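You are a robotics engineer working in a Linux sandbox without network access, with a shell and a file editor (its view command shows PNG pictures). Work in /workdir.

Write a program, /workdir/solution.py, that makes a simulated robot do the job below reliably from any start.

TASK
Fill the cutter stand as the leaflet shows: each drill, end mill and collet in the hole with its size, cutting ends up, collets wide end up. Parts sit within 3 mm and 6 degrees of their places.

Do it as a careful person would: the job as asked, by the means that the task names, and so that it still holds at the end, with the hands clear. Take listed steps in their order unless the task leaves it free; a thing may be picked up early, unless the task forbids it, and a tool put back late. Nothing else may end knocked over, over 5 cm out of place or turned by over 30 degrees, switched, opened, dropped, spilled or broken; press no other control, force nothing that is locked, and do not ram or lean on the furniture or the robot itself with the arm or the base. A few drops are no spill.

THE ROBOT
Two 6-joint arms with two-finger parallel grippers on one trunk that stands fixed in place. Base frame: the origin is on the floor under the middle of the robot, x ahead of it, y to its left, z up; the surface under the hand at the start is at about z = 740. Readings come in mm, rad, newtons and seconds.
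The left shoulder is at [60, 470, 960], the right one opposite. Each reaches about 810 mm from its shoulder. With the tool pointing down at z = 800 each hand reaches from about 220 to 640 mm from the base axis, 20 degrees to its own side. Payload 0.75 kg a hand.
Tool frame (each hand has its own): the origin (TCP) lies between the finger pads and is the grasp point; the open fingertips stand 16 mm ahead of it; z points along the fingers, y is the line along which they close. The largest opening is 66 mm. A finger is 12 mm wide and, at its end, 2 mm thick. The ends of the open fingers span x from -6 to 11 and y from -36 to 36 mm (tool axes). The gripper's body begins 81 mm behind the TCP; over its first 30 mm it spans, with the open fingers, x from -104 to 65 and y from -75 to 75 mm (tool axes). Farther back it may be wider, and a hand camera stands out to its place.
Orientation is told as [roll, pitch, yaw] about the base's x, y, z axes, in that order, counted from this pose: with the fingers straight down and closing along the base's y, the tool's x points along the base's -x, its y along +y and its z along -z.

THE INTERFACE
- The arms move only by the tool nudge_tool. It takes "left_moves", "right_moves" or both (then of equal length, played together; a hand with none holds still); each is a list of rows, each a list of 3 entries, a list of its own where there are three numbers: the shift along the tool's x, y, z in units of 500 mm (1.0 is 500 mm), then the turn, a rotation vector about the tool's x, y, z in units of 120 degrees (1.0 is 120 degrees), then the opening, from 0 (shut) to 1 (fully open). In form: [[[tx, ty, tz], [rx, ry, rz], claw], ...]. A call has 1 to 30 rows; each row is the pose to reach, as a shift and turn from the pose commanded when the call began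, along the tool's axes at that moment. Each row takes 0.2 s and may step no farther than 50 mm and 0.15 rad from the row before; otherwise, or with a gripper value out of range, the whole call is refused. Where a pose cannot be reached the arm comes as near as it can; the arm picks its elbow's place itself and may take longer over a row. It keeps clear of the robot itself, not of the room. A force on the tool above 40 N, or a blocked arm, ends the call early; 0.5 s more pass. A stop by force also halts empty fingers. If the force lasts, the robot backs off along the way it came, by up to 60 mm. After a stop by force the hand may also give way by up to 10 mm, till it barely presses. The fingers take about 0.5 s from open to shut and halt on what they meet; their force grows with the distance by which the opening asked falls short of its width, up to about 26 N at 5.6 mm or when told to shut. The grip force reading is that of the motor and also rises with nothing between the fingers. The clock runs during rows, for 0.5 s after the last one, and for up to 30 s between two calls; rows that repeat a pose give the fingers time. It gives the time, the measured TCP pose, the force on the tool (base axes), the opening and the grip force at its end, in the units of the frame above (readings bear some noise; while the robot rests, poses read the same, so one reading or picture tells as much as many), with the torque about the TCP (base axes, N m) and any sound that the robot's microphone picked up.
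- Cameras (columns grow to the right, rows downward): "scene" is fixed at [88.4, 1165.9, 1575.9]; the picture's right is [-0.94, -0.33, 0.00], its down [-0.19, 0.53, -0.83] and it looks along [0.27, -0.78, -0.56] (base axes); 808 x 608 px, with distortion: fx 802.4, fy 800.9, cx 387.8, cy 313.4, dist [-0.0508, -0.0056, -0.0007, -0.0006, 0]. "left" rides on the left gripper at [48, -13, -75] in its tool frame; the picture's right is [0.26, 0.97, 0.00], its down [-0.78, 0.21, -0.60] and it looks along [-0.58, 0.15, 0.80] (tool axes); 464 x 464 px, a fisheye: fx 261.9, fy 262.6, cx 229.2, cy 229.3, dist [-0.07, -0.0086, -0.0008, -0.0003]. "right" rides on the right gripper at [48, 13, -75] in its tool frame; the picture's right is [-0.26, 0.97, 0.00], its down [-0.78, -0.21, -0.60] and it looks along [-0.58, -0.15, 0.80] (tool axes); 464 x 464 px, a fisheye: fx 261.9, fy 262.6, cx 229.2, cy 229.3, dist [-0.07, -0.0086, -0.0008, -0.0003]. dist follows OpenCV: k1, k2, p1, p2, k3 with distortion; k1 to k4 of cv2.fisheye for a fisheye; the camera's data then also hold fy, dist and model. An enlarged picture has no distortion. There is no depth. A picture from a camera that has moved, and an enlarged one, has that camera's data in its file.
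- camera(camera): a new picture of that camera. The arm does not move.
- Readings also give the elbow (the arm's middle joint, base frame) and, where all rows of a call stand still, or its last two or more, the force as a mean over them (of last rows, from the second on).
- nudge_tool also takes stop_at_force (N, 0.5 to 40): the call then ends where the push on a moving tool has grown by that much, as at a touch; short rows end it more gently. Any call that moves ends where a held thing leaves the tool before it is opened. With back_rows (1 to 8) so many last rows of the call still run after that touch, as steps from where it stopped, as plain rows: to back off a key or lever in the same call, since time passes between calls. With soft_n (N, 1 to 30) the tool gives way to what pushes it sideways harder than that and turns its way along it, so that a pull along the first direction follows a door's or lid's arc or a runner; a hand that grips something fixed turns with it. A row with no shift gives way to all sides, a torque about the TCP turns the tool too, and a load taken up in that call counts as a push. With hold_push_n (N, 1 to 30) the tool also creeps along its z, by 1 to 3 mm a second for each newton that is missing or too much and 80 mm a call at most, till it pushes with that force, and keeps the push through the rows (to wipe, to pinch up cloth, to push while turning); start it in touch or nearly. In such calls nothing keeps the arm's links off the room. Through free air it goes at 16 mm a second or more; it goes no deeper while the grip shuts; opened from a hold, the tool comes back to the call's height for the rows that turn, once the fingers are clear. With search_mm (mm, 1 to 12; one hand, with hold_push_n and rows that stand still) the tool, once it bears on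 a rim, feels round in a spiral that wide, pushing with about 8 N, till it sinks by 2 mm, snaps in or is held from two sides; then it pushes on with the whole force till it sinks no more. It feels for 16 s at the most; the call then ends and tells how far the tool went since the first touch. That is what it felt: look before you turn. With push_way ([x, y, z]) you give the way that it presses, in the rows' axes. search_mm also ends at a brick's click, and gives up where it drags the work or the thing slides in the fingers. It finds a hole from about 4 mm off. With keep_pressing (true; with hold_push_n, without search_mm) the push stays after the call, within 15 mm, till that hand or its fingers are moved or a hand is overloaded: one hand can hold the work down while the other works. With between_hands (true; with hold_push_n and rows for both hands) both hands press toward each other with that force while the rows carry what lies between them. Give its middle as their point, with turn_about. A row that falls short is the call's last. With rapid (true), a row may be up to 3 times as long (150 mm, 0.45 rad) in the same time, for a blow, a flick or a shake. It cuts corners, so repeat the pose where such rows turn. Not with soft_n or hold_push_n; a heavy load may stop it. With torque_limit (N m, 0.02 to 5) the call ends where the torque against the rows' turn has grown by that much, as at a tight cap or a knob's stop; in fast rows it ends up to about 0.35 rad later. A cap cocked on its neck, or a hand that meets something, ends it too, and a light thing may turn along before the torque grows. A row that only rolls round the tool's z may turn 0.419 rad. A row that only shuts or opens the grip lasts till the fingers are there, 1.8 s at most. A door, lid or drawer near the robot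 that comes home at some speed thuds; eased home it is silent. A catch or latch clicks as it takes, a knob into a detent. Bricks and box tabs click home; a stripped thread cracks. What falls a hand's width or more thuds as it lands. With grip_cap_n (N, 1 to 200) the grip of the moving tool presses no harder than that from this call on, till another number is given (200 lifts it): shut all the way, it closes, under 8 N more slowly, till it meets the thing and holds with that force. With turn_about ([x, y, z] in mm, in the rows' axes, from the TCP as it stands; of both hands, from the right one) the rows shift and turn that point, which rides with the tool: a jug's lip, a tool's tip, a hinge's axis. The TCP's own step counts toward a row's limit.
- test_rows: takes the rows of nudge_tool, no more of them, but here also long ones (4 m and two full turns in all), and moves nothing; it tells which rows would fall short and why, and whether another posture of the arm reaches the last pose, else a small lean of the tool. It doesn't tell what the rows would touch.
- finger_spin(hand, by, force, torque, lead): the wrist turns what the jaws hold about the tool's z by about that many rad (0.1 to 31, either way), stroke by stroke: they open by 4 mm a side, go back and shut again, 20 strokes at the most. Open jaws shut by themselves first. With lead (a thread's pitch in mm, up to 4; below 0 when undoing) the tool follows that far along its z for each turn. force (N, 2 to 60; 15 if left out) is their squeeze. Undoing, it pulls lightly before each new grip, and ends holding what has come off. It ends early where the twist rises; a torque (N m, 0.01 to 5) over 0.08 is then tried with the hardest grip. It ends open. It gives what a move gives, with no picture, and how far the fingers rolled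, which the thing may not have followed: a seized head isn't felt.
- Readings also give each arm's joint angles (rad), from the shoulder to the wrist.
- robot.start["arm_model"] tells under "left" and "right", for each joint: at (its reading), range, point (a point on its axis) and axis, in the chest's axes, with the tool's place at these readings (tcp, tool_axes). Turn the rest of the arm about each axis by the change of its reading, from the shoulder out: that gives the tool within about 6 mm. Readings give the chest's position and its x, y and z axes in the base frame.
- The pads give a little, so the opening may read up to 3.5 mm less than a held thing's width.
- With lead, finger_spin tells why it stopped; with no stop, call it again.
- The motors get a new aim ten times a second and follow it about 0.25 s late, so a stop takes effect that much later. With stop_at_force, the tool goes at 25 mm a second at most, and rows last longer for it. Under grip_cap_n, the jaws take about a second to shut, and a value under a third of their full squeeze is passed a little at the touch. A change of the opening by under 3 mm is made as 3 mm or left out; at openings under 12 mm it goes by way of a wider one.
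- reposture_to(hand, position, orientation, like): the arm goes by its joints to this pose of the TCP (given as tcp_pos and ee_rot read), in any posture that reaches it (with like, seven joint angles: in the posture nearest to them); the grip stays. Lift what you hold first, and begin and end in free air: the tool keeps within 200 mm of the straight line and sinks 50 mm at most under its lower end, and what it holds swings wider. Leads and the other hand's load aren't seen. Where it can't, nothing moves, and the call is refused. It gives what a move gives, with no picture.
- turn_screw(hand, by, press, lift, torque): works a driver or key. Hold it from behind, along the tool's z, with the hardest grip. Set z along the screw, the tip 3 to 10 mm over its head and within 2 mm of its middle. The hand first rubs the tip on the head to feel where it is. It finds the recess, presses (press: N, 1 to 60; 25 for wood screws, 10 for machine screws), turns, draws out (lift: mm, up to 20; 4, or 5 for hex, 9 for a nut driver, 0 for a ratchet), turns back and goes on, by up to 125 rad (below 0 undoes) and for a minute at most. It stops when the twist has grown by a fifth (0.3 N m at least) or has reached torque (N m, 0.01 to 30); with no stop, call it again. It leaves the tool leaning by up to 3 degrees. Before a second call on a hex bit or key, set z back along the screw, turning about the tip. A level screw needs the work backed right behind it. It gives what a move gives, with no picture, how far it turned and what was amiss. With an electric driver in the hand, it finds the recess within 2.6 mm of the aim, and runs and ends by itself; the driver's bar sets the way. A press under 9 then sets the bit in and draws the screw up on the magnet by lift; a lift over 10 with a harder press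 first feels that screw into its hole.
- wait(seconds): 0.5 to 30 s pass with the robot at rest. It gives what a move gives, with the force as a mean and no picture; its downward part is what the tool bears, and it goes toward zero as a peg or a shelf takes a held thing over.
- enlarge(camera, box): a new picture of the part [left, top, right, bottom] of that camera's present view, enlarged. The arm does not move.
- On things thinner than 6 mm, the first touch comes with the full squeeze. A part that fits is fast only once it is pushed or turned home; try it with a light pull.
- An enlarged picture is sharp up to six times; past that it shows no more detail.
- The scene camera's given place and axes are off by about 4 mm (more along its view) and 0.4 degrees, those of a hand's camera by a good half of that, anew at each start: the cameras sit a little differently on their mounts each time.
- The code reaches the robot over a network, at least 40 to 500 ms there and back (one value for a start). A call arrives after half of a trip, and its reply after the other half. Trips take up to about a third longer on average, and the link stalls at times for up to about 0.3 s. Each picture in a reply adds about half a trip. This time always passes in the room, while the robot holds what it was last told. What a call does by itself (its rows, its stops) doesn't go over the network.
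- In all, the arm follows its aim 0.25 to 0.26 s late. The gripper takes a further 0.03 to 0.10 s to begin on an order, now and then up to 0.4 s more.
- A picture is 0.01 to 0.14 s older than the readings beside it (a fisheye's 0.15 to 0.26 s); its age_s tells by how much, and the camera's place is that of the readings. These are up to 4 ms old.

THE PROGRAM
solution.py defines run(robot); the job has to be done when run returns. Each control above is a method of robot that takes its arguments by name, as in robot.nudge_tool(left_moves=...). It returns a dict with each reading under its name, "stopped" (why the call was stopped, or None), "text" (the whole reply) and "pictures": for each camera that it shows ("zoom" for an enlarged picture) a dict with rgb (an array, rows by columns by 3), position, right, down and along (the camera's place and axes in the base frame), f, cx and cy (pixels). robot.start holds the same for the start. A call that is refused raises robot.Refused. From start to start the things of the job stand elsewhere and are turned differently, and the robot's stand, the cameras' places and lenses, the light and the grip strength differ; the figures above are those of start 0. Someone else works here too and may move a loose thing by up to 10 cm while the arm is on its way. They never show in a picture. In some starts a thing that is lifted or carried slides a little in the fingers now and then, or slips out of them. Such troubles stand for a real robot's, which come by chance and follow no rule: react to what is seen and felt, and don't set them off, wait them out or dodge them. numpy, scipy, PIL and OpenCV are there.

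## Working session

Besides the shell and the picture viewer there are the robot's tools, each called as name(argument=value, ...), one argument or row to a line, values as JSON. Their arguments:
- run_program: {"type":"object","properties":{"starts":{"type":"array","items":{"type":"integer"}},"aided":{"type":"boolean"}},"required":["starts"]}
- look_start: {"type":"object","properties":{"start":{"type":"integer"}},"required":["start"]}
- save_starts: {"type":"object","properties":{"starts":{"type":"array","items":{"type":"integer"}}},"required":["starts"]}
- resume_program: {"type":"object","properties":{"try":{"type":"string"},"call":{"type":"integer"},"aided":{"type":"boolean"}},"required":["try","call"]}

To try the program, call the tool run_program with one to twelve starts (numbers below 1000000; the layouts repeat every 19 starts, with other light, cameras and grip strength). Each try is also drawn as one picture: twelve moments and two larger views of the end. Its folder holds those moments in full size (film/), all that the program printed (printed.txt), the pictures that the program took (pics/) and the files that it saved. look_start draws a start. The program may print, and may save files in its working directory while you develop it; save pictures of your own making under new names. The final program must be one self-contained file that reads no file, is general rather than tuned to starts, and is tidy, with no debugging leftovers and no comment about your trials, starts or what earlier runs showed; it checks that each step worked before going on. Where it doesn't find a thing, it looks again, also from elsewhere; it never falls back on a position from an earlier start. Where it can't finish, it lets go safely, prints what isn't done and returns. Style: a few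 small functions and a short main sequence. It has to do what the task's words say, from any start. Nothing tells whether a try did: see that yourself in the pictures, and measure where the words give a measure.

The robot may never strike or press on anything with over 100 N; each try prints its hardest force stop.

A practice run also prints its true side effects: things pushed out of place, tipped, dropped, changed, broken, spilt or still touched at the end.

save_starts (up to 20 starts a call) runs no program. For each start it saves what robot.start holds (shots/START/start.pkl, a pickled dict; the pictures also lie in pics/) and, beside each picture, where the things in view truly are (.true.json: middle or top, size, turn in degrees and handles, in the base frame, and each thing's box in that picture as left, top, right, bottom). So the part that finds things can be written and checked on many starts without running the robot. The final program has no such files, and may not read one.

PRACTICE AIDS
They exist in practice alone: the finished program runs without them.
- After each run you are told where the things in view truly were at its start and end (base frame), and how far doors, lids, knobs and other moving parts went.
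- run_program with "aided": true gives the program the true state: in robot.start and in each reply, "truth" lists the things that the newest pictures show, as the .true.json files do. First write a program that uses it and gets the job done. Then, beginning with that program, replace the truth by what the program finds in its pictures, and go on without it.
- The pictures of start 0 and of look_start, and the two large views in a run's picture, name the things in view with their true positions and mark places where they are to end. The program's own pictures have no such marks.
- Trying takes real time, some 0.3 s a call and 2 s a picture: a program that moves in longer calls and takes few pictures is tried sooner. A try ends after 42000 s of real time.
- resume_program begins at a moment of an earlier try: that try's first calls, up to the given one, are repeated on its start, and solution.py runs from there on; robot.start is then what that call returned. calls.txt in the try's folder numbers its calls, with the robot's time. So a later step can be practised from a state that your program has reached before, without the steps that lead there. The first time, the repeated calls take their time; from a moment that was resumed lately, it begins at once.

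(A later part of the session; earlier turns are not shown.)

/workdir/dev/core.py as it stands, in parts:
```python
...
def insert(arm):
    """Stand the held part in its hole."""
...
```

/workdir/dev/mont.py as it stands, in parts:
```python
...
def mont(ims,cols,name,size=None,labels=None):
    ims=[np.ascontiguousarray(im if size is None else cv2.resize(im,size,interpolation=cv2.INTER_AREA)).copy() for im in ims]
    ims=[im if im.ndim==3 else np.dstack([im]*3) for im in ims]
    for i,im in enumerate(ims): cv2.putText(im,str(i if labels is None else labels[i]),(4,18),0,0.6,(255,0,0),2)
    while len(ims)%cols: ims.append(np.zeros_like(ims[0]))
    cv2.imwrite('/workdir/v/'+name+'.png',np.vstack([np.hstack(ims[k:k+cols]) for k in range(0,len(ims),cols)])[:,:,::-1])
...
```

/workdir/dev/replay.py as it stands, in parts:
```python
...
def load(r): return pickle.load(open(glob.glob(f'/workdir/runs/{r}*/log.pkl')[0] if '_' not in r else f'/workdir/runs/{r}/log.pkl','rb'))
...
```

```bash
cd /workdir && grep -n "collet" runs/029_start100/out.txt | sed -n 1,80p | cut -c1-220; tail -75 runs/029_start100/out.txt | cut -c1-200
```

```text
13:[91]   collet 12 mm collet [ -42.8 -390.4] [(np.float64(12.0), 0.98)] err [-0.5  0.   0. ] dtilt 0
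14:[92]   collet None [  31.6 -388. ] []
22:[104]   collet 8 mm collet [ -65.2 -275.2] [(np.float64(8.2), 0.98)] err [-0.1  0.2  0. ] dtilt 0
23:[105]   collet 16 mm collet [-129.2 -276. ] [(np.float64(16.1), 0.99)] err [-0.4  0.3  0. ] dtilt 0
24:[106]   collet 10 mm collet [-129.2 -211.2] [(np.float64(10.0), 0.98)] err [-0.4  0.5  0. ] dtilt 0
25:[107]   collet 6 mm collet [-129.2 -340.8] [(np.float64(6.4), 0.95)] err [-0.8  0.1  0. ] dtilt 0
26:[108]   collet None [  26.  -389.6] []
29:[119]   collet 14 mm collet [ -94.8 -164.8] [(np.float64(14.1), 0.96)] err [0.2 0.5 0. ] dtilt 0
30:[120]   collet None [  26.  -247.2] []
166:[515] take r 6 mm collet [-128.8 -340.1    0.  -128.8 -340.1   34. ] 31/50/5
167:[522]   collet 6 mm collet [-131.3 -340.1] [(np.float64(5.9), 0.95)] err [1.  0.1 0. ] dtilt 0
171:[531] take l 6 mm collet [-120.  -60.    0. -120.  -60.   34.] 31/40/5
172:[537]   collet 6 mm collet [-119.5  -61. ] [(np.float64(5.9), 0.93)] err [0.9 0.6 0. ] dtilt 0
178:[552]   seated 6 mm collet True [] err [0.4 0.  0. ] dtilt 0
179:[552] take r 8 mm collet [ -64.5 -275.2    0.   -64.5 -275.2   34. ] 31/80/5
180:[559]   collet 8 mm collet [ -65.5 -275.2] [(np.float64(7.9), 0.91)] err [0.5 0.2 0. ] dtilt 0
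184:[568] take l 8 mm collet [-120.  -60.    0. -120.  -60.   34.] 31/50/5
185:[573] PRINT Trouble: the 8 mm collet is not where it was
187:[581]   collet 10 mm collet [-129.6 -209.6] [(np.float64(9.9), 0.97)] err [-0.  -1.1  0. ] dtilt 0
188:[582]   collet 14 mm collet [ -95.2 -164. ] [(np.float64(14.0), 0.97)] err [ 0.2 -0.7  0. ] dtilt 0
189:[583]   collet 8 mm collet [-148. -124.] [(np.float64(7.5), 0.78)] err [-0.6  0.   0. ] dtilt 180
190:[583] take l 8 mm collet [-148. -124.    0. -148. -124.   34.] 31/50/5
191:[588]   collet 8 mm collet [-148.5 -124.5] [(np.float64(7.8), 0.81)] err [-0.5  0.2  0. ] dtilt 180
193:[593] PRINT Trouble: the fingers shut to 21.1 mm on the 8 mm collet
195:[602]   collet 10 mm collet [-129.8 -209.8] [(np.float64(10.1), 0.98)] err [-0.6 -0.6  0. ] dtilt 0
196:[603]   collet 14 mm collet [ -95.3 -164.2] [(np.float64(14.1), 0.97)] err [-0.3 -0.5  0. ] dtilt 0
197:[604]   collet 16 mm collet [-129.8 -273.8] [(np.float64(15.9), 0.98)] err [-0.6 -0.9  0. ] dtilt 0
198:[605]   collet 8 mm collet [-149. -125.] [(np.float64(7.0), 0.84)] err [-0.3 -0.4  0. ] dtilt 180
199:[605] take l 8 mm collet [-148.3 -124.6    0.  -148.3 -124.6   34. ] 31/50/5
200:[612]   collet 8 mm collet [-148.8 -124.6] [(np.float64(7.8), 0.81)] err [-0.2 -0.7  0. ] dtilt 180
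202:[617] PRINT Trouble: the fingers shut to 21.2 mm on the 8 mm collet
204:[626]   collet 10 mm collet [-130.  -209.9] [(np.float64(10.1), 0.98)] err [-0.7 -0.5  0. ] dtilt 0
205:[627]   collet 14 mm collet [ -94.8 -164.2] [(np.float64(14.1), 0.97)] err [-0.1 -0.1  0. ] dtilt 0
206:[628]   collet 16 mm collet [-130.  -273.9] [(np.float64(15.9), 0.98)] err [-0.7 -0.8  0. ] dtilt 0
207:[629]   collet 8 mm collet [-148.4 -125.1] [(np.float64(7.3), 0.85)] err [-0.2  0.1  0. ] dtilt 180
208:[629] take l 8 mm collet [-147.4 -125.1    0.  -147.4 -125.1   34. ] 31/50/5
209:[636]   collet 8 mm collet [-148.9 -124.6] [(np.float64(7.7), 0.8)] err [ 0.9 -0.4  0. ] dtilt 180
211:[641] PRINT Trouble: the fingers shut to 21.2 mm on the 8 mm collet
213:[650]   collet 10 mm collet [-130.1 -210.2] [(np.float64(10.1), 0.98)] err [-0.6 -0.5  0. ] dtilt 0
214:[651]   collet 14 mm collet [ -94.9 -163.8] [(np.float64(14.1), 0.97)] err [-0.4 -0.2  0. ] dtilt 0
215:[652]   collet 16 mm collet [-129.3 -274.1] [(np.float64(15.9), 0.98)] err [-0.7 -0.9  0. ] dtilt 0
216:[653]   collet 8 mm collet [-148.5 -126.2] [(np.float64(7.3), 0.84)] err [-0.2 -0.2  0. ] dtilt 180
217:[653] take l 8 mm collet [-147.5 -125.8    0.  -147.5 -125.8   34. ] 31/50/5
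218:[660]   collet 8 mm collet [-149.  -125.8] [(np.float64(7.7), 0.8)] err [ 1.  -0.5  0. ] dtilt 180
220:[665] PRINT Trouble: the fingers shut to 21.4 mm on the 8 mm collet
222:[674]   collet 14 mm collet [ -95.  -163.9] [(np.float64(14.1), 0.97)] err [-0.3 -0.5  0. ] dtilt 0
223:[675]   collet 16 mm collet [-129.4 -274.2] [(np.float64(15.9), 0.98)] err [-0.5 -1.1  0. ] dtilt 0
224:[676]   collet 10 mm collet [-129.4 -209.5] [(np.float64(10.2), 0.98)] err [-0.5 -0.5  0. ] dtilt 0
225:[677]   collet 8 mm collet [-147.8 -125.5] [(np.float64(7.1), 0.85)] err [-0.2  0.5  0. ] dtilt 180
226:[677] take l 8 mm collet [-147.5 -125.5    0.  -147.5 -125.5   34. ] 31/50/5
227:[684]   collet 8 mm collet [-148.5 -125.5] [(np.float64(7.7), 0.8)] err [0.8 0.1 0. ] dtilt 180
229:[689] PRINT Trouble: the fingers shut to 20.9 mm on the 8 mm collet
230:[691] take l 10 mm collet [-129.1 -209.5    0.  -129.1 -209.5   34. ] 31/50/5
231:[696]   collet 10 mm collet [-130.6 -209.5] [(np.float64(9.9), 0.96)] err [ 0.6 -0.5  0. ] dtilt 0
237:[712]   seated 10 mm collet True [] err [0.4 0.  0. ] dtilt 0
238:[712] take r 12 mm collet [ -42.1 -390.     0.   -42.1 -390.    34. ] 31/40/5
239:[719]   collet 12 mm collet [ -44.1 -389.5] [(np.float64(12.4), 0.96)] err [ 0.4 -0.1  0. ] dtilt 0
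245:[734]   seated 12 mm collet True [] err [0.4 0.  0. ] dtilt 0
246:[734] take l 14 mm collet [ -94.3 -163.5    0.   -94.3 -163.5   34. ] 31/50/5
247:[742]   collet 14 mm collet [ -95.3 -164. ] [(np.float64(14.0), 0.97)] err [ 0.7 -0.3  0. ] dtilt 0
253:[758]   seated 14 mm collet True [] err [0.4 0.  0. ] dtilt 0
254:[758] take r 16 mm collet [-129.1 -273.9    0.  -129.1 -273.9   34. ] 31/50/5
255:[766]   collet 16 mm collet [-131.1 -274.9] [(np.float64(16.0), 0.96)] err [ 0.8 -0.1  0. ] dtilt 0
261:[782]   seated 16 mm collet True [] err [0.4 0.  0. ] dtilt 0
262:[783] PRINT Not in the stand: 8 mm collet
[583]   collet 8 mm collet [-148. -124.] [(np.float64(7.5), 0.78)] err [-0.6  0.   0. ] dtilt 180
[583] take l 8 mm collet [-148. -124.    0. -148. -124.   34.] 31/50/5
[588]   collet 8 mm collet [-148.5 -124.5] [(np.float64(7.8), 0.81)] err [-0.5  0.2  0. ] dtilt 180
[588]   pre [] err [-0.5  0.2  0. ] dtilt 180
[593] PRINT Trouble: the fingers shut to 21.1 mm on the 8 mm collet
[595] look [-148.2 -124.2]
[602]   collet 10 mm collet [-129.8 -209.8] [(np.float64(10.1), 0.98)] err [-0.6 -0.6  0. ] dtilt 0
[603]   collet 14 mm collet [ -95.3 -164.2] [(np.float64(14.1), 0.97)] err [-0.3 -0.5  0. ] dtilt 0
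[604]   collet 16 mm collet [-129.8 -273.8] [(np.float64(15.9), 0.98)] err [-0.6 -0.9  0. ] dtilt 0
[605]   collet 8 mm collet [-149. -125.] [(np.float64(7.0), 0.84)] err [-0.3 -0.4  0. ] dtilt 180
[605] take l 8 mm collet [-148.3 -124.6    0.  -148.3 -124.6   34. ] 31/50/5
[612]   collet 8 mm collet [-148.8 -124.6] [(np.float64(7.8), 0.81)] err [-0.2 -0.7  0. ] dtilt 180
[612]   pre [] err [-0.2 -0.7  0. ] dtilt 180
[617] PRINT Trouble: the fingers shut to 21.2 mm on the 8 mm collet
[619] look [-148.4 -124.3]
[626]   collet 10 mm collet [-130.  -209.9] [(np.float64(10.1), 0.98)] err [-0.7 -0.5  0. ] dtilt 0
[627]   collet 14 mm collet [ -94.8 -164.2] [(np.float64(14.1), 0.97)] err [-0.1 -0.1  0. ] dtilt 0
[628]   collet 16 mm collet [-130.  -273.9] [(np.float64(15.9), 0.98)] err [-0.7 -0.8  0. ] dtilt 0
[629]   collet 8 mm collet [-148.4 -125.1] [(np.float64(7.3), 0.85)] err [-0.2  0.1  0. ] dtilt 180
[629] take l 8 mm collet [-147.4 -125.1    0.  -147.4 -125.1   34. ] 31/50/5
[636]   collet 8 mm collet [-148.9 -124.6] [(np.float64(7.7), 0.8)] err [ 0.9 -0.4  0. ] dtilt 180
[636]   pre [] err [ 0.9 -0.4  0. ] dtilt 180
[641] PRINT Trouble: the fingers shut to 21.2 mm on the 8 mm collet
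[643] look [-148.5 -124.6]
[650]   collet 10 mm collet [-130.1 -210.2] [(np.float64(10.1), 0.98)] err [-0.6 -0.5  0. ] dtilt 0
[651]   collet 14 mm collet [ -94.9 -163.8] [(np.float64(14.1), 0.97)] err [-0.4 -0.2  0. ] dtilt 0
[652]   collet 16 mm collet [-129.3 -274.1] [(np.float64(15.9), 0.98)] err [-0.7 -0.9  0. ] dtilt 0
[653]   collet 8 mm collet [-148.5 -126.2] [(np.float64(7.3), 0.84)] err [-0.2 -0.2  0. ] dtilt 180
[653] take l 8 mm collet [-147.5 -125.8    0.  -147.5 -125.8   34. ] 31/50/5
[660]   collet 8 mm collet [-149.  -125.8] [(np.float64(7.7), 0.8)] err [ 1.  -0.5  0. ] dtilt 180
[660]   pre [] err [ 1.  -0.5  0. ] dtilt 180
[665] PRINT Trouble: the fingers shut to 21.4 mm on the 8 mm collet
[667] look [-148.6 -125.5]
[674]   collet 14 mm collet [ -95.  -163.9] [(np.float64(14.1), 0.97)] err [-0.3 -0.5  0. ] dtilt 0
[675]   collet 16 mm collet [-129.4 -274.2] [(np.float64(15.9), 0.98)] err [-0.5 -1.1  0. ] dtilt 0
[676]   collet 10 mm collet [-129.4 -209.5] [(np.float64(10.2), 0.98)] err [-0.5 -0.5  0. ] dtilt 0
[677]   collet 8 mm collet [-147.8 -125.5] [(np.float64(7.1), 0.85)] err [-0.2  0.5  0. ] dtilt 180
[677] take l 8 mm collet [-147.5 -125.5    0.  -147.5 -125.5   34. ] 31/50/5
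[684]   collet 8 mm collet [-148.5 -125.5] [(np.float64(7.7), 0.8)] err [0.8 0.1 0. ] dtilt 180
[684]   pre [] err [0.8 0.1 0. ] dtilt 180
[689] PRINT Trouble: the fingers shut to 20.9 mm on the 8 mm collet
[691] take l 10 mm collet [-129.1 -209.5    0.  -129.1 -209.5   34. ] 31/50/5
[696]   collet 10 mm collet [-130.6 -209.5] [(np.float64(9.9), 0.96)] err [ 0.6 -0.5  0. ] dtilt 0
[696]   pre [] err [ 0.6 -0.5  0. ] dtilt 0
[699]   gap l 24.7
[704]   held l [] foot moved [0. 0. 0.] gap 24.7 err [ 1.  -0.2  0.4] dtilt 1
[706]   sink True  [ 0.2 -0.2 -6.3]
[707]   sink True  [ -0.7   1.1 -11. ]
[712]   seated 10 mm collet True [] err [0.4 0.  0. ] dtilt 0
[712] take r 12 mm collet [ -42.1 -390.     0.   -42.1 -390.    34. ] 31/40/5
[719]   collet 12 mm collet [ -44.1 -389.5] [(np.float64(12.4), 0.96)] err [ 0.4 -0.1  0. ] dtilt 0
[719]   pre [] err [ 0.4 -0.1  0. ] dtilt 0
[722]   gap r 24.1
[726]   held r [] foot moved [0. 0. 0.] gap 24.1 err [0.9 0.3 0.7] dtilt 4
[728]   sink True  [-1.4 -0.9 -7.6]
[729]   sink True  [ -0.6  -1.5 -13.4]
[734]   seated 12 mm collet True [] err [0.4 0.  0. ] dtilt 0
[734] take l 14 mm collet [ -94.3 -163.5    0.   -94.3 -163.5   34. ] 31/50/5
[742]   collet 14 mm collet [ -95.3 -164. ] [(np.float64(14.0), 0.97)] err [ 0.7 -0.3  0. ] dtilt 0
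[742]   pre [] err [ 0.7 -0.3  0. ] dtilt 0
[745]   gap l 24.3
[750]   held l [] foot moved [0. 0. 0.] gap 24.3 err [ 0.3 -0.4  0.8] dtilt 2
[752]   sink True  [-1.1  1.5 -7.9]
[753]   sink True  [ -0.4  -0.7 -12.5]
[758]   seated 14 mm collet True [] err [0.4 0.  0. ] dtilt 0
[758] take r 16 mm collet [-129.1 -273.9    0.  -129.1 -273.9   34. ] 31/50/5
[766]   collet 16 mm collet [-131.1 -274.9] [(np.float64(16.0), 0.96)] err [ 0.8 -0.1  0. ] dtilt 0
[766]   pre [] err [ 0.8 -0.1  0. ] dtilt 0
[769]   gap r 24.3
[774]   held r [] foot moved [0. 0. 0.] gap 24.3 err [ 1.1 -0.1  0.1] dtilt 3
[776]   sink True  [-0.2 -1.  -6.3]
[777]   sink True  [ -0.4  -0.9 -11.9]
[782]   seated 16 mm collet True [] err [0.4 0.  0. ] dtilt 0
[783] PRINT Not in the stand: 8 mm collet
[783] real time 1911
```

```bash
cd /workdir && cat dev/trk.py; python3 dev/trk.py 029_start100 'eight millimetre collet' | tail -30; sed -n 176,190p runs/029_start100/out.txt; cat dev/show.py; cat dev/replay.py
```

```text
"""usage: trk.py run 'name part'  - prints where the truth of a thing changes"""
from replay import *
L=load(sys.argv[1]); last=None
for k,(n,kw,x) in enumerate(L['calls']):
    t=next((t for t in x.get('truth') or [] if sys.argv[2] in t['name'] and t['name'].startswith(sys.argv[2][:3])),None)
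    if t and (last is None or np.abs(np.subtract(t['centre'],last)).max()>2): print(k+1,x.get('t'),t['centre'],t['tilt']); last=t['centre']
1 4.8 [445.0, -195.0, 771.0] 0
563 1296.0 [444.0, -196.0, 810.0] 4
565 1304.6 [391.0, 19.0, 796.0] 4
566 1308.2 [390.0, 20.0, 772.0] 3
571 1327.5 [361.0, -44.0, 771.0] 180
[546]   sink True  [-0.7  1.3 -6.3]
[547]   sink True  [ -0.8   0.6 -11.6]
[552]   seated 6 mm collet True [] err [0.4 0.  0. ] dtilt 0
[552] take r 8 mm collet [ -64.5 -275.2    0.   -64.5 -275.2   34. ] 31/80/5
[559]   collet 8 mm collet [ -65.5 -275.2] [(np.float64(7.9), 0.91)] err [0.5 0.2 0. ] dtilt 0
[559]   pre [] err [0.5 0.2 0. ] dtilt 0
[562]   gap r 24.8
[563]   set down [-120.  -60.    0. -120.  -60.   34.]
[568] take l 8 mm collet [-120.  -60.    0. -120.  -60.   34.] 31/50/5
[573] PRINT Trouble: the 8 mm collet is not where it was
[575] look [-120.  -60.]
[581]   collet 10 mm collet [-129.6 -209.6] [(np.float64(9.9), 0.97)] err [-0.  -1.1  0. ] dtilt 0
[582]   collet 14 mm collet [ -95.2 -164. ] [(np.float64(14.0), 0.97)] err [ 0.2 -0.7  0. ] dtilt 0
[583]   collet 8 mm collet [-148. -124.] [(np.float64(7.5), 0.78)] err [-0.6  0.   0. ] dtilt 180
[583] take l 8 mm collet [-148. -124.    0. -148. -124.   34.] 31/50/5
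"""usage: show.py run first last [pics]"""
from replay import *
r,a,b=sys.argv[1],int(sys.argv[2]),int(sys.argv[3]); L=load(r); ims=[];lab=[]
np.set_printoptions(precision=1,suppress=True,linewidth=200)
for k in range(a,b+1):
    n,kw,x=L['calls'][k-1]
    for c,p in x.get('pictures',{}).items(): ims.append(p['rgb']); lab.append('%d %s'%(k,c))
    if len(sys.argv)>4: continue
    side=[s for s in('left','right') if s+'_moves' in kw]
    print(k,n[:5],*[(s[0],len(kw[s+'_moves'])) for s in side],*[f"{s[0]} {x[s+'_tcp_pos']} F{x[s+'_wrist_force']} gap {x[s+'_finger_gap']} {x[s+'_grip_force']}N" for s in('left','right') if s+'_tcp_pos' in x],x.get('stopped') or '',[l[:90] for l in x['text'].split('\n') if 'heard' in l] or '')
if ims: mont(ims,min(len(ims),5),'a',(380,380),lab)
"""Replays a logged run through core (as long as the calls come in the same order)."""
import sys; sys.path.insert(0,'/workdir/dev')
import core,pickle,numpy as np,glob
from core import *
from mont import *
np.set_printoptions(precision=2,suppress=True,linewidth=200)
def load(r): return pickle.load(open(glob.glob(f'/workdir/runs/{r}*/log.pkl')[0] if '_' not in r else f'/workdir/runs/{r}/log.pkl','rb'))
class End(BaseException): pass
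class Fake:
    class Refused(Exception): pass
    def __init__(s,L,upto): s.start=L['start']; s.calls=L['calls'][:upto]; s.i=0
    def __getattr__(s,name):
        def f(**kw):
            if s.i>=len(s.calls) or s.calls[s.i][0]!=name: raise End
            s.i+=1; return s.calls[s.i-1][2]
        return f
def replay(r,upto):
    L=load(r); robot=Fake(L,upto); got={}
    f=core.fill_stand
    def g(robot,arms,parts): got.update(arms=arms,P={(p.kind,p.size):p for p in parts}); f(robot,arms,parts)
    core.fill_stand=g
    try: core.run(robot)
    except End: pass
    core.fill_stand=f; print('replayed',robot.i)
    return got['arms'],got['P']
def view(n):
    v=View(n['lens'],n['place']); v.tool,v.opening,v.tint=n['tool'],n['opening'],n['tint']; return v
```

```bash
cd /workdir && python3 dev/show.py 029_start100 566 590 p; grep -n "dtilt 180\|dtilt -180" runs/02[389]_*/out.txt | cut -d: -f1 | sort | uniq -c; for r in 029_start68:eight 029_start60:twelve; do python3 dev/trk.py ${r%:*} "${r#*:} millimetre collet"; done
```

```text
     15 runs/029_start100/out.txt
1 4.1 [593.0, -246.0, 771.0] 0
564 1461.2 [545.0, -285.0, 771.0] 0
583 1495.2 [547.0, -283.0, 808.0] 0
584 1503.4 [341.0, -25.0, 797.0] 0
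585 1507.3 [339.0, -26.0, 771.0] 0
597 1542.2 [340.0, -24.0, 807.0] 0
599 1549.3 [419.0, 146.0, 804.0] 0
602 1553.8 [419.0, 145.0, 796.0] 0
603 1556.7 [418.0, 144.0, 788.0] 0
604 1559.1 [418.0, 143.0, 783.0] 0
605 1561.0 [418.0, 143.0, 779.0] 0
1 4.4 [594.0, -276.0, 771.0] 0
645 1405.1 [541.0, -242.0, 771.0] 0
663 1434.9 [556.0, -268.0, 766.0] 82
680 1463.2 [556.0, -269.0, 805.0] 82
681 1470.1 [373.0, -55.0, 992.0] 2
682 1473.5 [418.0, 10.0, 806.0] 3
685 1476.9 [417.0, 8.0, 796.0] 3
686 1479.5 [418.0, 8.0, 788.0] 3
687 1481.7 [417.0, 9.0, 782.0] 3
688 1483.1 [417.0, 9.0, 779.0] 0
```

View /workdir/v/a.png

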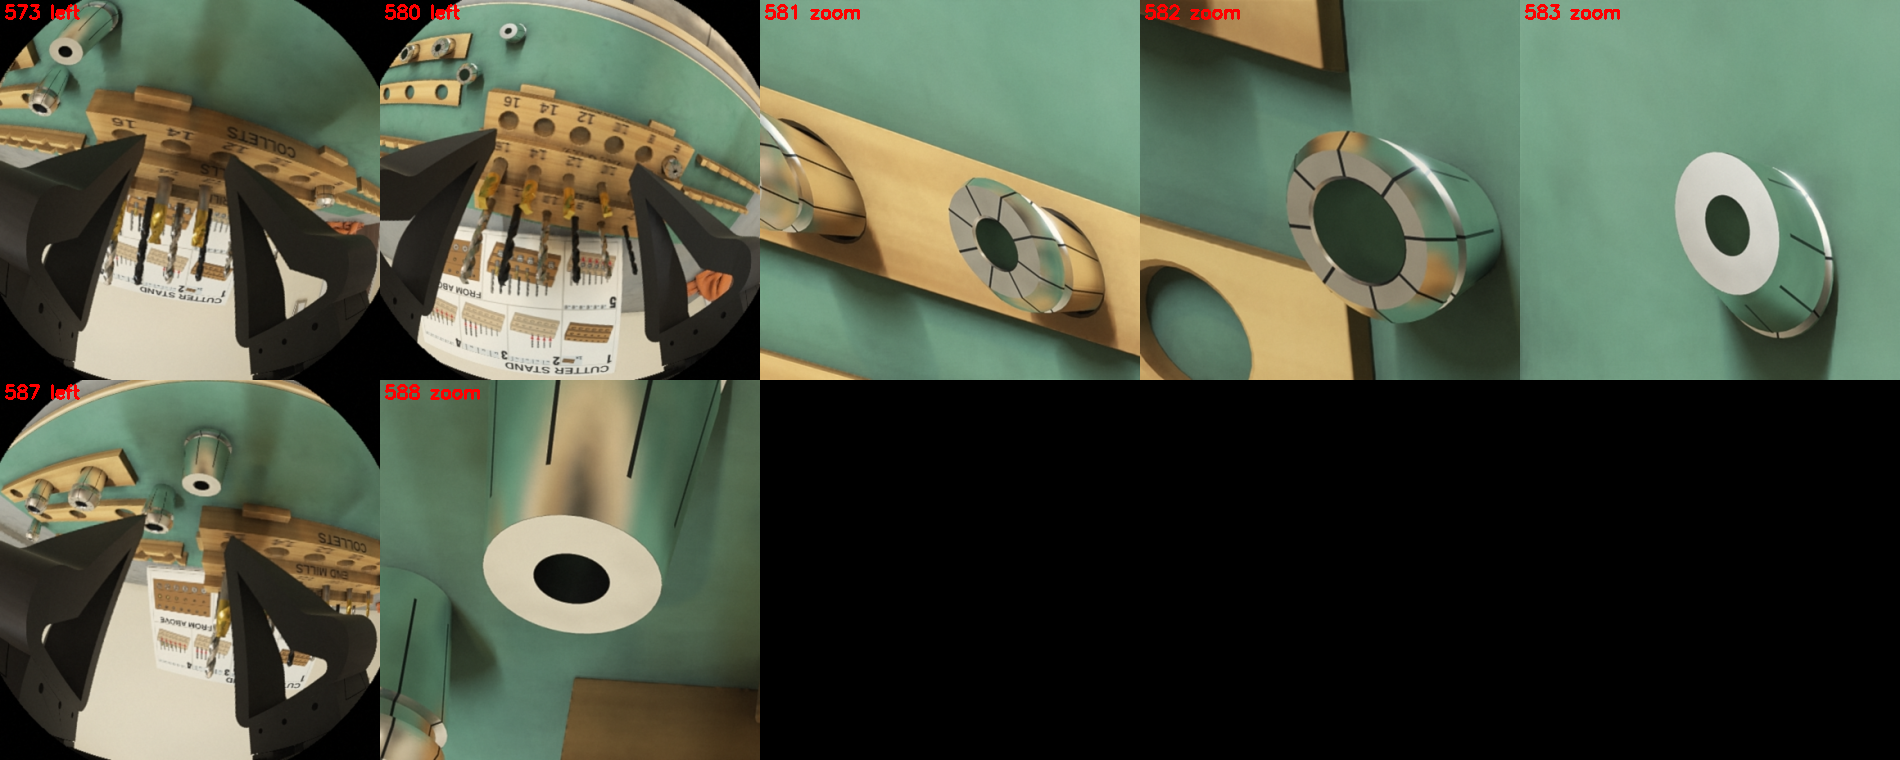

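```bash
cd /workdir && awk -F'[][]' '$2>=485 && $2<=530' runs/029_start104/out.txt | cut -c1-190; echo ...; awk -F'[][]' '$2>=660' runs/029_start104/out.txt | cut -c1-190
```

```text
[487]   seated 8 mm end mill True [] err [0.4 0.  0. ] dtilt 0
[487] take r 6 mm end mill [  10.3 -222.4   16.    67.3 -223.2   16. ] 30/-0/8
[493]   pre [0.58, 0.73] err [-5.2 -3.4 -0.2] dtilt 0
[493] PRINT Trouble: there is no room to take the 6 mm end mill
[495] take r 6 mm end mill [  15.1 -219.8   16.2   72.1 -219.5   16.3] 25/-10/8
[499]   pre [0.81, 0.83] err [-1.8  0.1 -0.1] dtilt 0
[502]   gap r 4.6
[503]   hand over
[508]   held r [0.89, 0.88, 0.88] foot moved [-0.1  0.3  0. ] gap 4.6 err [-0.2 -0.4  0. ] dtilt -1
[514]   gap l 4.8
[525]   held l [0.72, 0.7, 0.7] foot moved [-0.3  1.9 -0. ] gap 4.8 err [ 0.6 -0.6  0.3] dtilt 0
[528]   sink True stirred [ 0.3 -1.2 -6.8]
[529]   sink True  [ 0.1  0.  -9.4]
[530]   swivelled False [0.81] [ 0.3  0.2  1.   0.4 -0. ]
...
[660]   held l [] foot moved [0. 0. 0.] gap 24.4 err [2.9 0.9 1.7] dtilt 3
[663]   sink True stirred [-0.3 -2.2 -6.8]
[664]   sink True  [ -1.3   0.6 -10.8]
[669]   seated 14 mm collet True [] err [0.4 0.  0. ] dtilt 0
[669] take r 16 mm collet [-142.  -150.1    0.  -142.  -150.1   34. ] 31/50/5
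[677]   collet 16 mm collet [-142.5 -152.1] [(np.float64(15.8), 0.91)] err [-0.1  1.7  0. ] dtilt 0
[677]   pre [] err [-0.1  1.7  0. ] dtilt 0
[680]   gap r 24.6
[685]   held r [] foot moved [0. 0. 0.] gap 24.1 err [  0.8  -0.1 -10.7] dtilt 8
[688]   sink False stirred [ 1.   2.  -1.9]
[691]   held r [] foot moved [0. 0. 0.] gap 24.1 err [  0.4  -0.1 -10.4] dtilt 8
[694]   sink False stirred [ 0.8  2.1 -1.9]
[697]   held r [] foot moved [0. 0. 0.] gap 24.1 err [  0.9  -0.2 -11.2] dtilt 8
[700]   sink False stirred [ 3.   2.1 -1.7]
[703]   held r [] foot moved [0. 0. 0.] gap 24.4 err [ -1.3  -0.5 -10.7] dtilt 10
[706]   sink False stirred [-0.9  1.1 -2.9]
[709]   held r [] foot moved [0. 0. 0.] gap 24.4 err [  2.5   0.2 -10.1] dtilt 11
[712]   sink False stirred [ 1.6  1.5 -3.1]
[715]   held r [] foot moved [0. 0. 0.] gap 24.4 err [ -0.2  -0.2 -10. ] dtilt 6
[718]   sink False stirred [ 0.6  1.  -3.5]
[721]   held r [] foot moved [0. 0. 0.] gap 24.4 err [ 0.4 -0.1 -9.5] dtilt 4
[724]   sink False stirred [ 4.7  2.6 -2.4]
[727]   held r [] foot moved [0. 0. 0.] gap 24.4 err [-2.1 -1.  -9.7] dtilt 12
[730]   sink False stirred [4.7 2.1 4.3]
[731]   set down [-120. -150.    0. -120. -150.   34.]
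[736] PRINT Trouble: the 16 mm collet does not go into its hole
[738] take r 16 mm collet [-120. -150.    0. -120. -150.   34.] 31/50/5
[743]   collet 16 mm collet [-127.5 -143.5] [(np.float64(16.0), 0.96)] err [-0.5 -1.2  0. ] dtilt 0
[743]   pre [] err [-0.5 -1.2  0. ] dtilt 0
[746]   gap r 24.1
[750]   held r [] foot moved [0. 0. 0.] gap 24.1 err [0.7 0.6 0. ] dtilt -0
[752]   sink True  [-1.7 -0.9 -8.5]
[753]   sink True  [ -0.8  -1.6 -11.4]
[758]   seated 16 mm collet True [] err [0.4 0.  0. ] dtilt 0
[759] PRINT All parts stand in their holes.
[759] real time 2146
```

```bash
cd /workdir && for s in 46 96 60 68 105; do echo == $s; grep -B3 -A0 "sink False\|swivelled True" runs/029_start$s/out.txt | grep -v "^--" | cut -c1-170; done
```

```text
== 46
[269]   pre [0.82, 0.88]
[272]   gap l 9.8
[278]   held l [0.9, 0.91, 0.91] foot moved [ 0.2  0.8 -3.3] gap 9.8
[281]   sink False stirred [-1.  -5.1 -1. ]
[285]   held l [0.91, 0.92, 0.92] foot moved [ 0.4 -0.1 -1.9] gap 9.8
[288]   sink False stirred [-0.1 -6.3 -0.4]
[292]   held l [0.91, 0.92, 0.92] foot moved [ 0.3 -0.  -1.2] gap 9.8
[295]   sink False stirred [ 0.5 -5.8 -0.4]
[299]   held l [0.91, 0.92, 0.92] foot moved [ 0.1 -0.2 -0.6] gap 9.8
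[302]   sink False stirred [ 0.6 -2.9 -0.1]
[306]   held l [0.89, 0.89, 0.89] foot moved [ 0.3 -0.5 -0.5] gap 9.9
[309]   sink False stirred [ 0.8 -1.5 -0.7]
[313]   held l [0.88, 0.89, 0.89] foot moved [-0.8 -1.1  1.4] gap 9.9
[316]   sink False stirred [ 0.5 -5.4 -0.5]
[511]   held r [0.86, 0.88, 0.88] foot moved [-0.4  0.5  0.3] gap 6.8 err [ 0.6  0.2 -0.7] dtilt -0
[517]   gap l 6.9
[527]   held l [0.62, 0.63, 0.63] foot moved [-0.2  1.5  1.5] gap 6.8 err [-0.3 -0.5  1. ] dtilt -1
[530]   sink False stirred [ 2.  -4.3 -1. ]
[534]   held l [0.62, 0.66, 0.66] foot moved [ 0.1 -0.3 -0.9] gap 6.8 err [ 0.1 -0.8  0.5] dtilt -0
[537]   sink False stirred [ 2.3 -4.9 -0.2]
== 96
[222]   pre [0.79, 0.8]
[225]   gap l 11.2
[231]   held l [0.83, 0.83, 0.83] foot moved [-0.6  0.2  0.8] gap 11.2
[234]   sink False stirred [ 0.  -5.3 -0.1]
[408]   held r [0.76, 0.77, 0.77] foot moved [-1.4  0.3  0.1] gap 8.9 err [ 1.1  0.2 -0. ] dtilt 0
[414]   gap l 8.9
[425]   held l [0.67, 0.67, 0.67] foot moved [0.5 0.2 1. ] gap 8.9 err [ 0.2 -0.1  1.1] dtilt 1
[428]   sink False stirred [ 3.  -2.8 -1.1]
[432]   held l [0.65, 0.62, 0.65] foot moved [ 1.1  0.3 -1.8] gap 8.9 err [-0.1 -0.   0.3] dtilt 1
[435]   sink False stirred [ 1.3 -4.6 -1.1]
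[439]   held l [0.62, 0.65, 0.64] foot moved [-0.2 -0.7 -1.6] gap 8.9 err [0.  0.2 0.2] dtilt -1
[442]   sink False stirred [ 3.6 -3.9 -0. ]
[512]   held r [0.75, 0.74, 0.73] foot moved [ 0.3  0.4 -0.2] gap 5.0 err [-0.2 -0.7 -0. ] dtilt -0
[517]   gap l 5.0
[525]   held l [0.66, 0.67, 0.67] foot moved [-0.2  0.1  0.1] gap 5.0 err [ 1.  -0.6  0.4] dtilt -0
[528]   sink False stirred [ 2.8 -5.  -1.5]
[532]   held l [0.67, 0.7, 0.68] foot moved [ 1.3  0.3 -2.5] gap 5.0 err [-0.9 -0.2  1.4] dtilt -1
[535]   sink False stirred [ 2.4 -3.4 -1.4]
== 60
[308]   pre [0.76, 0.83] err [0.1 0.  0.4] dtilt 0
[311]   gap r 15.4
[318]   held r [0.57, 0.64, 0.65] foot moved [-0.4  0.1 -0.5] gap 15.4 err [-0.6 -0.3 -0. ] dtilt 0
[321]   sink False stirred [ 2.7 -0.4 -0.4]
[329]   held r [0.56, 0.66, 0.66, 0.72, 0.75, 0.75] foot moved [ 1.2 -0.3 -4.3] gap 15.4 err [-0.2 -0.5  0.2] dtilt 0
[332]   sink False stirred [ 3.3  0.3 -0.8]
[526]   held r [0.75, 0.75, 0.74] foot moved [-0.5  0.3  0.5] gap 5.0 err [ 0.4 -0.5 -0.2] dtilt 1
[531]   gap l 5.0
[539]   held l [0.63, 0.65, 0.62] foot moved [-0.1  0.6  0. ] gap 5.0 err [ 1.4 -1.1  0.1] dtilt -0
[542]   sink False stirred [ 2.6 -3.2 -0.6]
== 68
[138]   sink True  [-0.8  0.5 -6.5]
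[139]   sink True  [ -0.7   0.2 -11. ]
[140]   swivelled False [0.88] [-0.  -0.  -0.4 -0.2 -0. ]
[142]   sink False stirred [  2.3  -1.2 -18.3]
[329]   pre [0.76, 0.86] err [-1.1  0.3  0.8] dtilt 0
[332]   gap r 13.0
[339]   held r [0.57, 0.65, 0.65] foot moved [-0.3  0.3 -0.2] gap 13.0 err [-0.3  0.4  0.9] dtilt 0
[342]   sink False stirred [ 1.7  1.  -1. ]
[346]   held r [0.6, 0.67, 0.66] foot moved [-0.   1.  -0.8] gap 13.0 err [-0.1 -0.9  1.2] dtilt 0
[349]   sink False stirred [ 1.   2.  -1.2]
== 105
[146]   pre [0.74, 0.79] err [ 0.3 -0.3  0.7] dtilt 0
[149]   gap l 6.7
[155]   held l [0.77, 0.8, 0.81] foot moved [-1.2  0.2  2.1] gap 6.7 err [-0.5  0.5  1.8] dtilt -0
[158]   sink False stirred [ 2.7 -1.  -2.8]
[341]   held r [0.81, 0.82, 0.82] foot moved [-0.6 -0.4 -0.5] gap 12.9 err [-1.  -0.   0.8] dtilt -0
[346]   gap l 13.2
[355]   held l [0.59, 0.61, 0.61] foot moved [-0.9 -0.6 -0. ] gap 13.2 err [0.1 0.5 0.3] dtilt 1
[358]   sink False stirred [ 1.2 -2.7 -0.1]
[467]   held r [0.66, 0.72, 0.73] foot moved [ 0.6 -0.4 -0.4] gap 6.7 err [-0.2 -1.5  0.8] dtilt -0
[474]   gap l 6.2
[488]   held l [0.63, 0.6, 0.6, 0.76, 0.69, 0.69] foot moved [ 1.7  0.2 -4. ] gap 6.2 err [-2.5  0.3  1.1] dtilt -2
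[491]   sink False stirred [ 1.6 -4.7 -1.4]
```

```bash
cd /workdir && awk -F'[][]' '$2>=245 && $2<=335' runs/029_start46/out.txt | cut -c1-190; python3 dev/show.py 029_start46 266 322 p
```

```text
[247]   seated 12 mm drill True [0.85]
[247] take l 11 mm drill [-102.   248.3   19.6   40.   249.    19.6] 70/28/5
[252]   pre [0.9, 0.88]
[255]   gap l 10.0
[257]   !! stopped in row 9 (left hand): the held thing left the tool; the commanded pose is now the measured one
[257] PRINT Trouble: the left arm stopped: stopped in row 9 (left hand): the held thing left the tool; the commanded pose is now the measured one
[259] look [ 14.8 202.2]
[264]   cutter 11 mm drill [-75.2 231.6  67.8 227.7] True dL 1.2 dw -1.0
[264] take l 11 mm drill [-74.7 232.   19.6  67.2 227.7  19.6] 50/28/5
[269]   pre [0.82, 0.88]
[272]   gap l 9.8
[278]   held l [0.9, 0.91, 0.91] foot moved [ 0.2  0.8 -3.3] gap 9.8
[281]   sink False stirred [-1.  -5.1 -1. ]
[285]   held l [0.91, 0.92, 0.92] foot moved [ 0.4 -0.1 -1.9] gap 9.8
[288]   sink False stirred [-0.1 -6.3 -0.4]
[292]   held l [0.91, 0.92, 0.92] foot moved [ 0.3 -0.  -1.2] gap 9.8
[295]   sink False stirred [ 0.5 -5.8 -0.4]
[299]   held l [0.91, 0.92, 0.92] foot moved [ 0.1 -0.2 -0.6] gap 9.8
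[302]   sink False stirred [ 0.6 -2.9 -0.1]
[306]   held l [0.89, 0.89, 0.89] foot moved [ 0.3 -0.5 -0.5] gap 9.9
[309]   sink False stirred [ 0.8 -1.5 -0.7]
[313]   held l [0.88, 0.89, 0.89] foot moved [-0.8 -1.1  1.4] gap 9.9
[316]   sink False stirred [ 0.5 -5.4 -0.5]
[320]   held l [0.91, 0.92, 0.92] foot moved [-0.2 -0.1 -0.3] gap 9.9
[323]   sink True stirred [ 1.4 -2.3 -6.4]
[324]   sink True  [ 0.8 -1.2 -9.5]
[325]   sink True  [  0.2  -0.7 -23. ]
[329]   seated 11 mm drill True [0.93]
[329] take l 10 mm drill [-100.4  177.6   18.9   32.6  179.2   18.9] 70/28/5
[335]   pre [0.78, 0.84]
```

View /workdir/v/a.png

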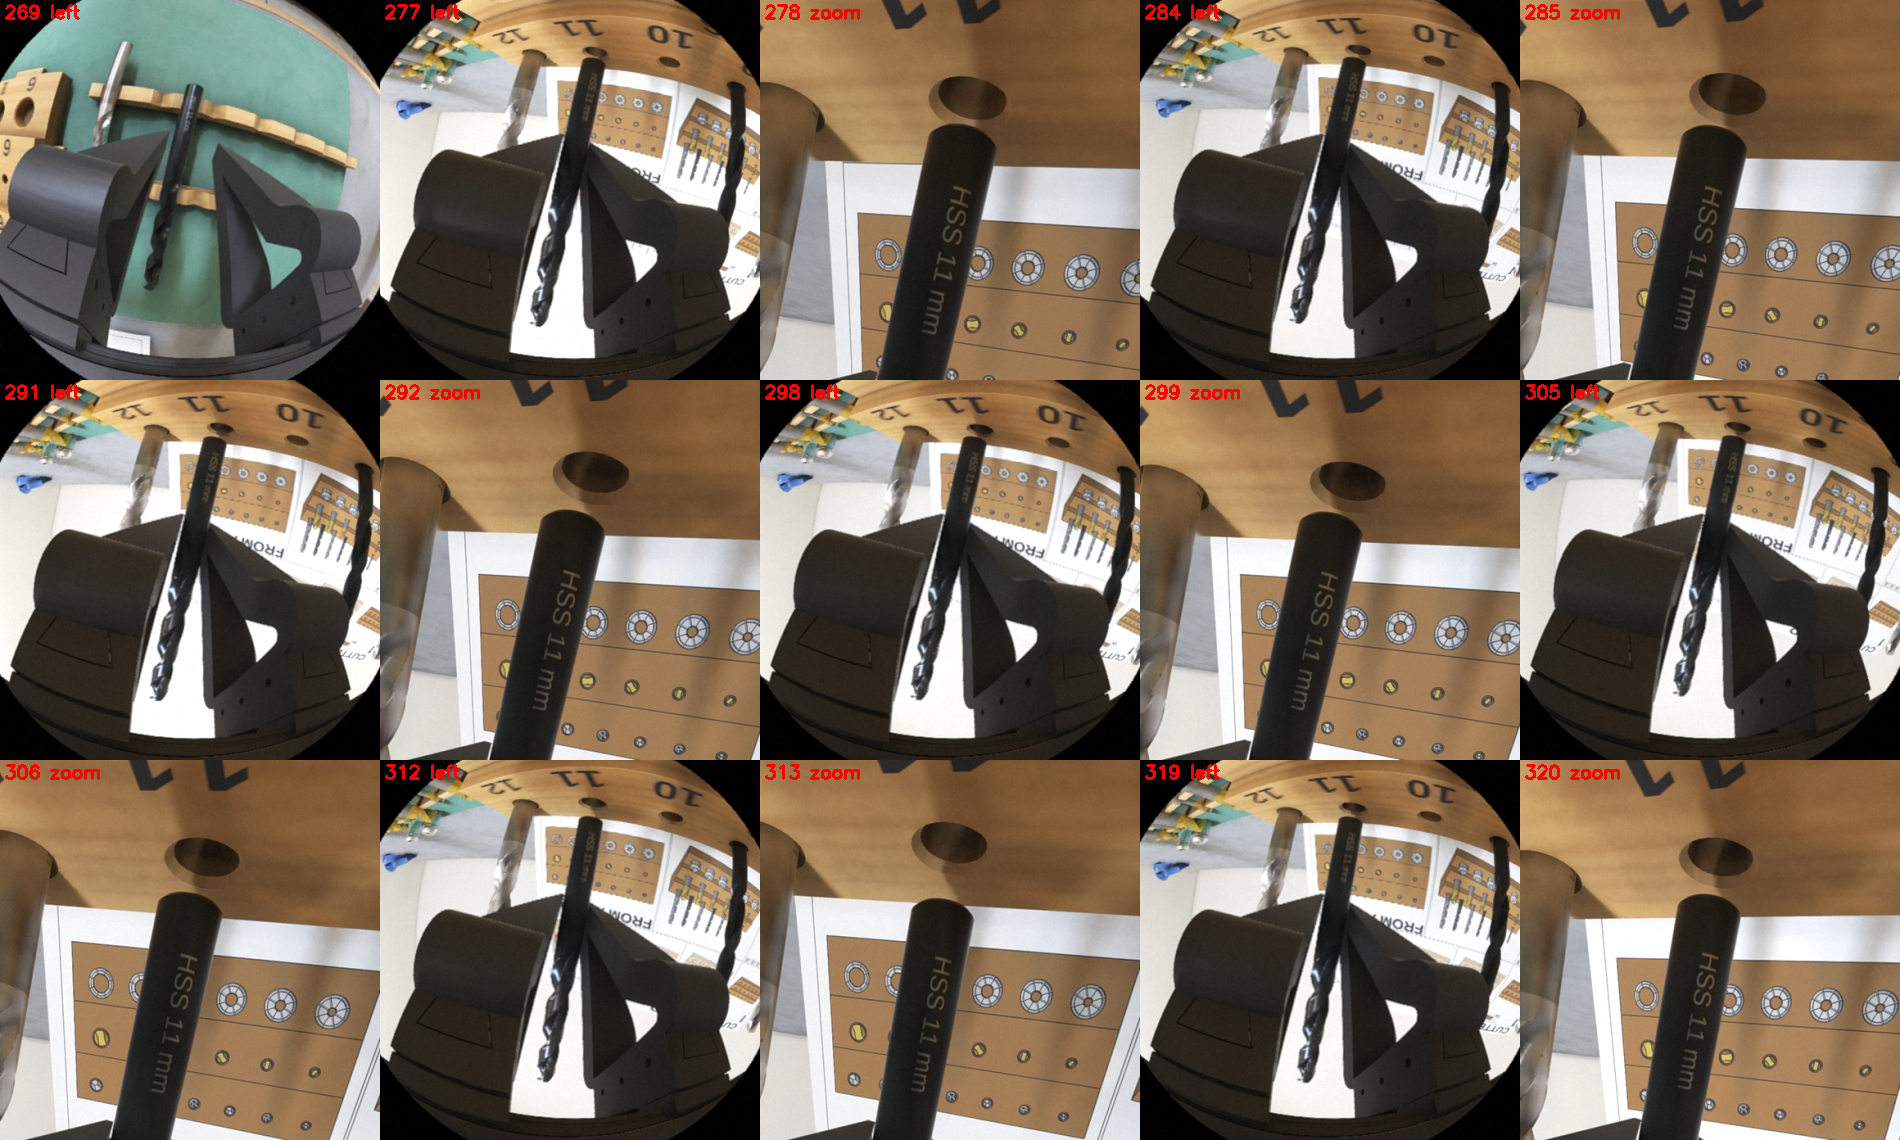

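```bash
cd /workdir && python3 dev/trk.py 029_start104 'six millimetre end mill' | head -5; python3 dev/trk.py 029_start104 'sixteen millimetre collet' | head -12; python3 - <<'E'
import sys; sys.path.insert(0,'dev')
from replay import *
L=load('029_start104'); ims=[];lab=[]
for k in (493,499,660,685,691,750):
    n,kw,x=L['calls'][k-1]
    for c,p in x.get('pictures',{}).items(): ims.append(p['rgb']); lab.append('%d %s'%(k,c))
mont(ims,3,'a',(640,640),lab)
E
```

```text
1 4.8 [448.0, -193.0, 770.0] 90
503 1087.7 [447.0, -193.0, 808.0] 90
504 1095.3 [262.0, -90.0, 851.0] 72
505 1100.3 [288.0, -49.0, 890.0] 25
518 1135.5 [288.0, -48.0, 893.0] 26
1 4.8 [267.0, -120.0, 771.0] 0
681 1506.5 [269.0, -119.0, 801.0] 8
682 1513.3 [309.0, -158.0, 806.0] 33
683 1519.5 [367.0, -75.0, 794.0] 8
686 1523.0 [367.0, -75.0, 791.0] 8
687 1526.0 [367.0, -74.0, 780.0] 8
689 1532.5 [365.0, -76.0, 792.0] 8
692 1536.0 [367.0, -75.0, 788.0] 8
693 1538.7 [366.0, -74.0, 780.0] 8
695 1545.5 [366.0, -78.0, 793.0] 8
698 1548.9 [368.0, -74.0, 787.0] 8
699 1551.5 [368.0, -74.0, 781.0] 11
```

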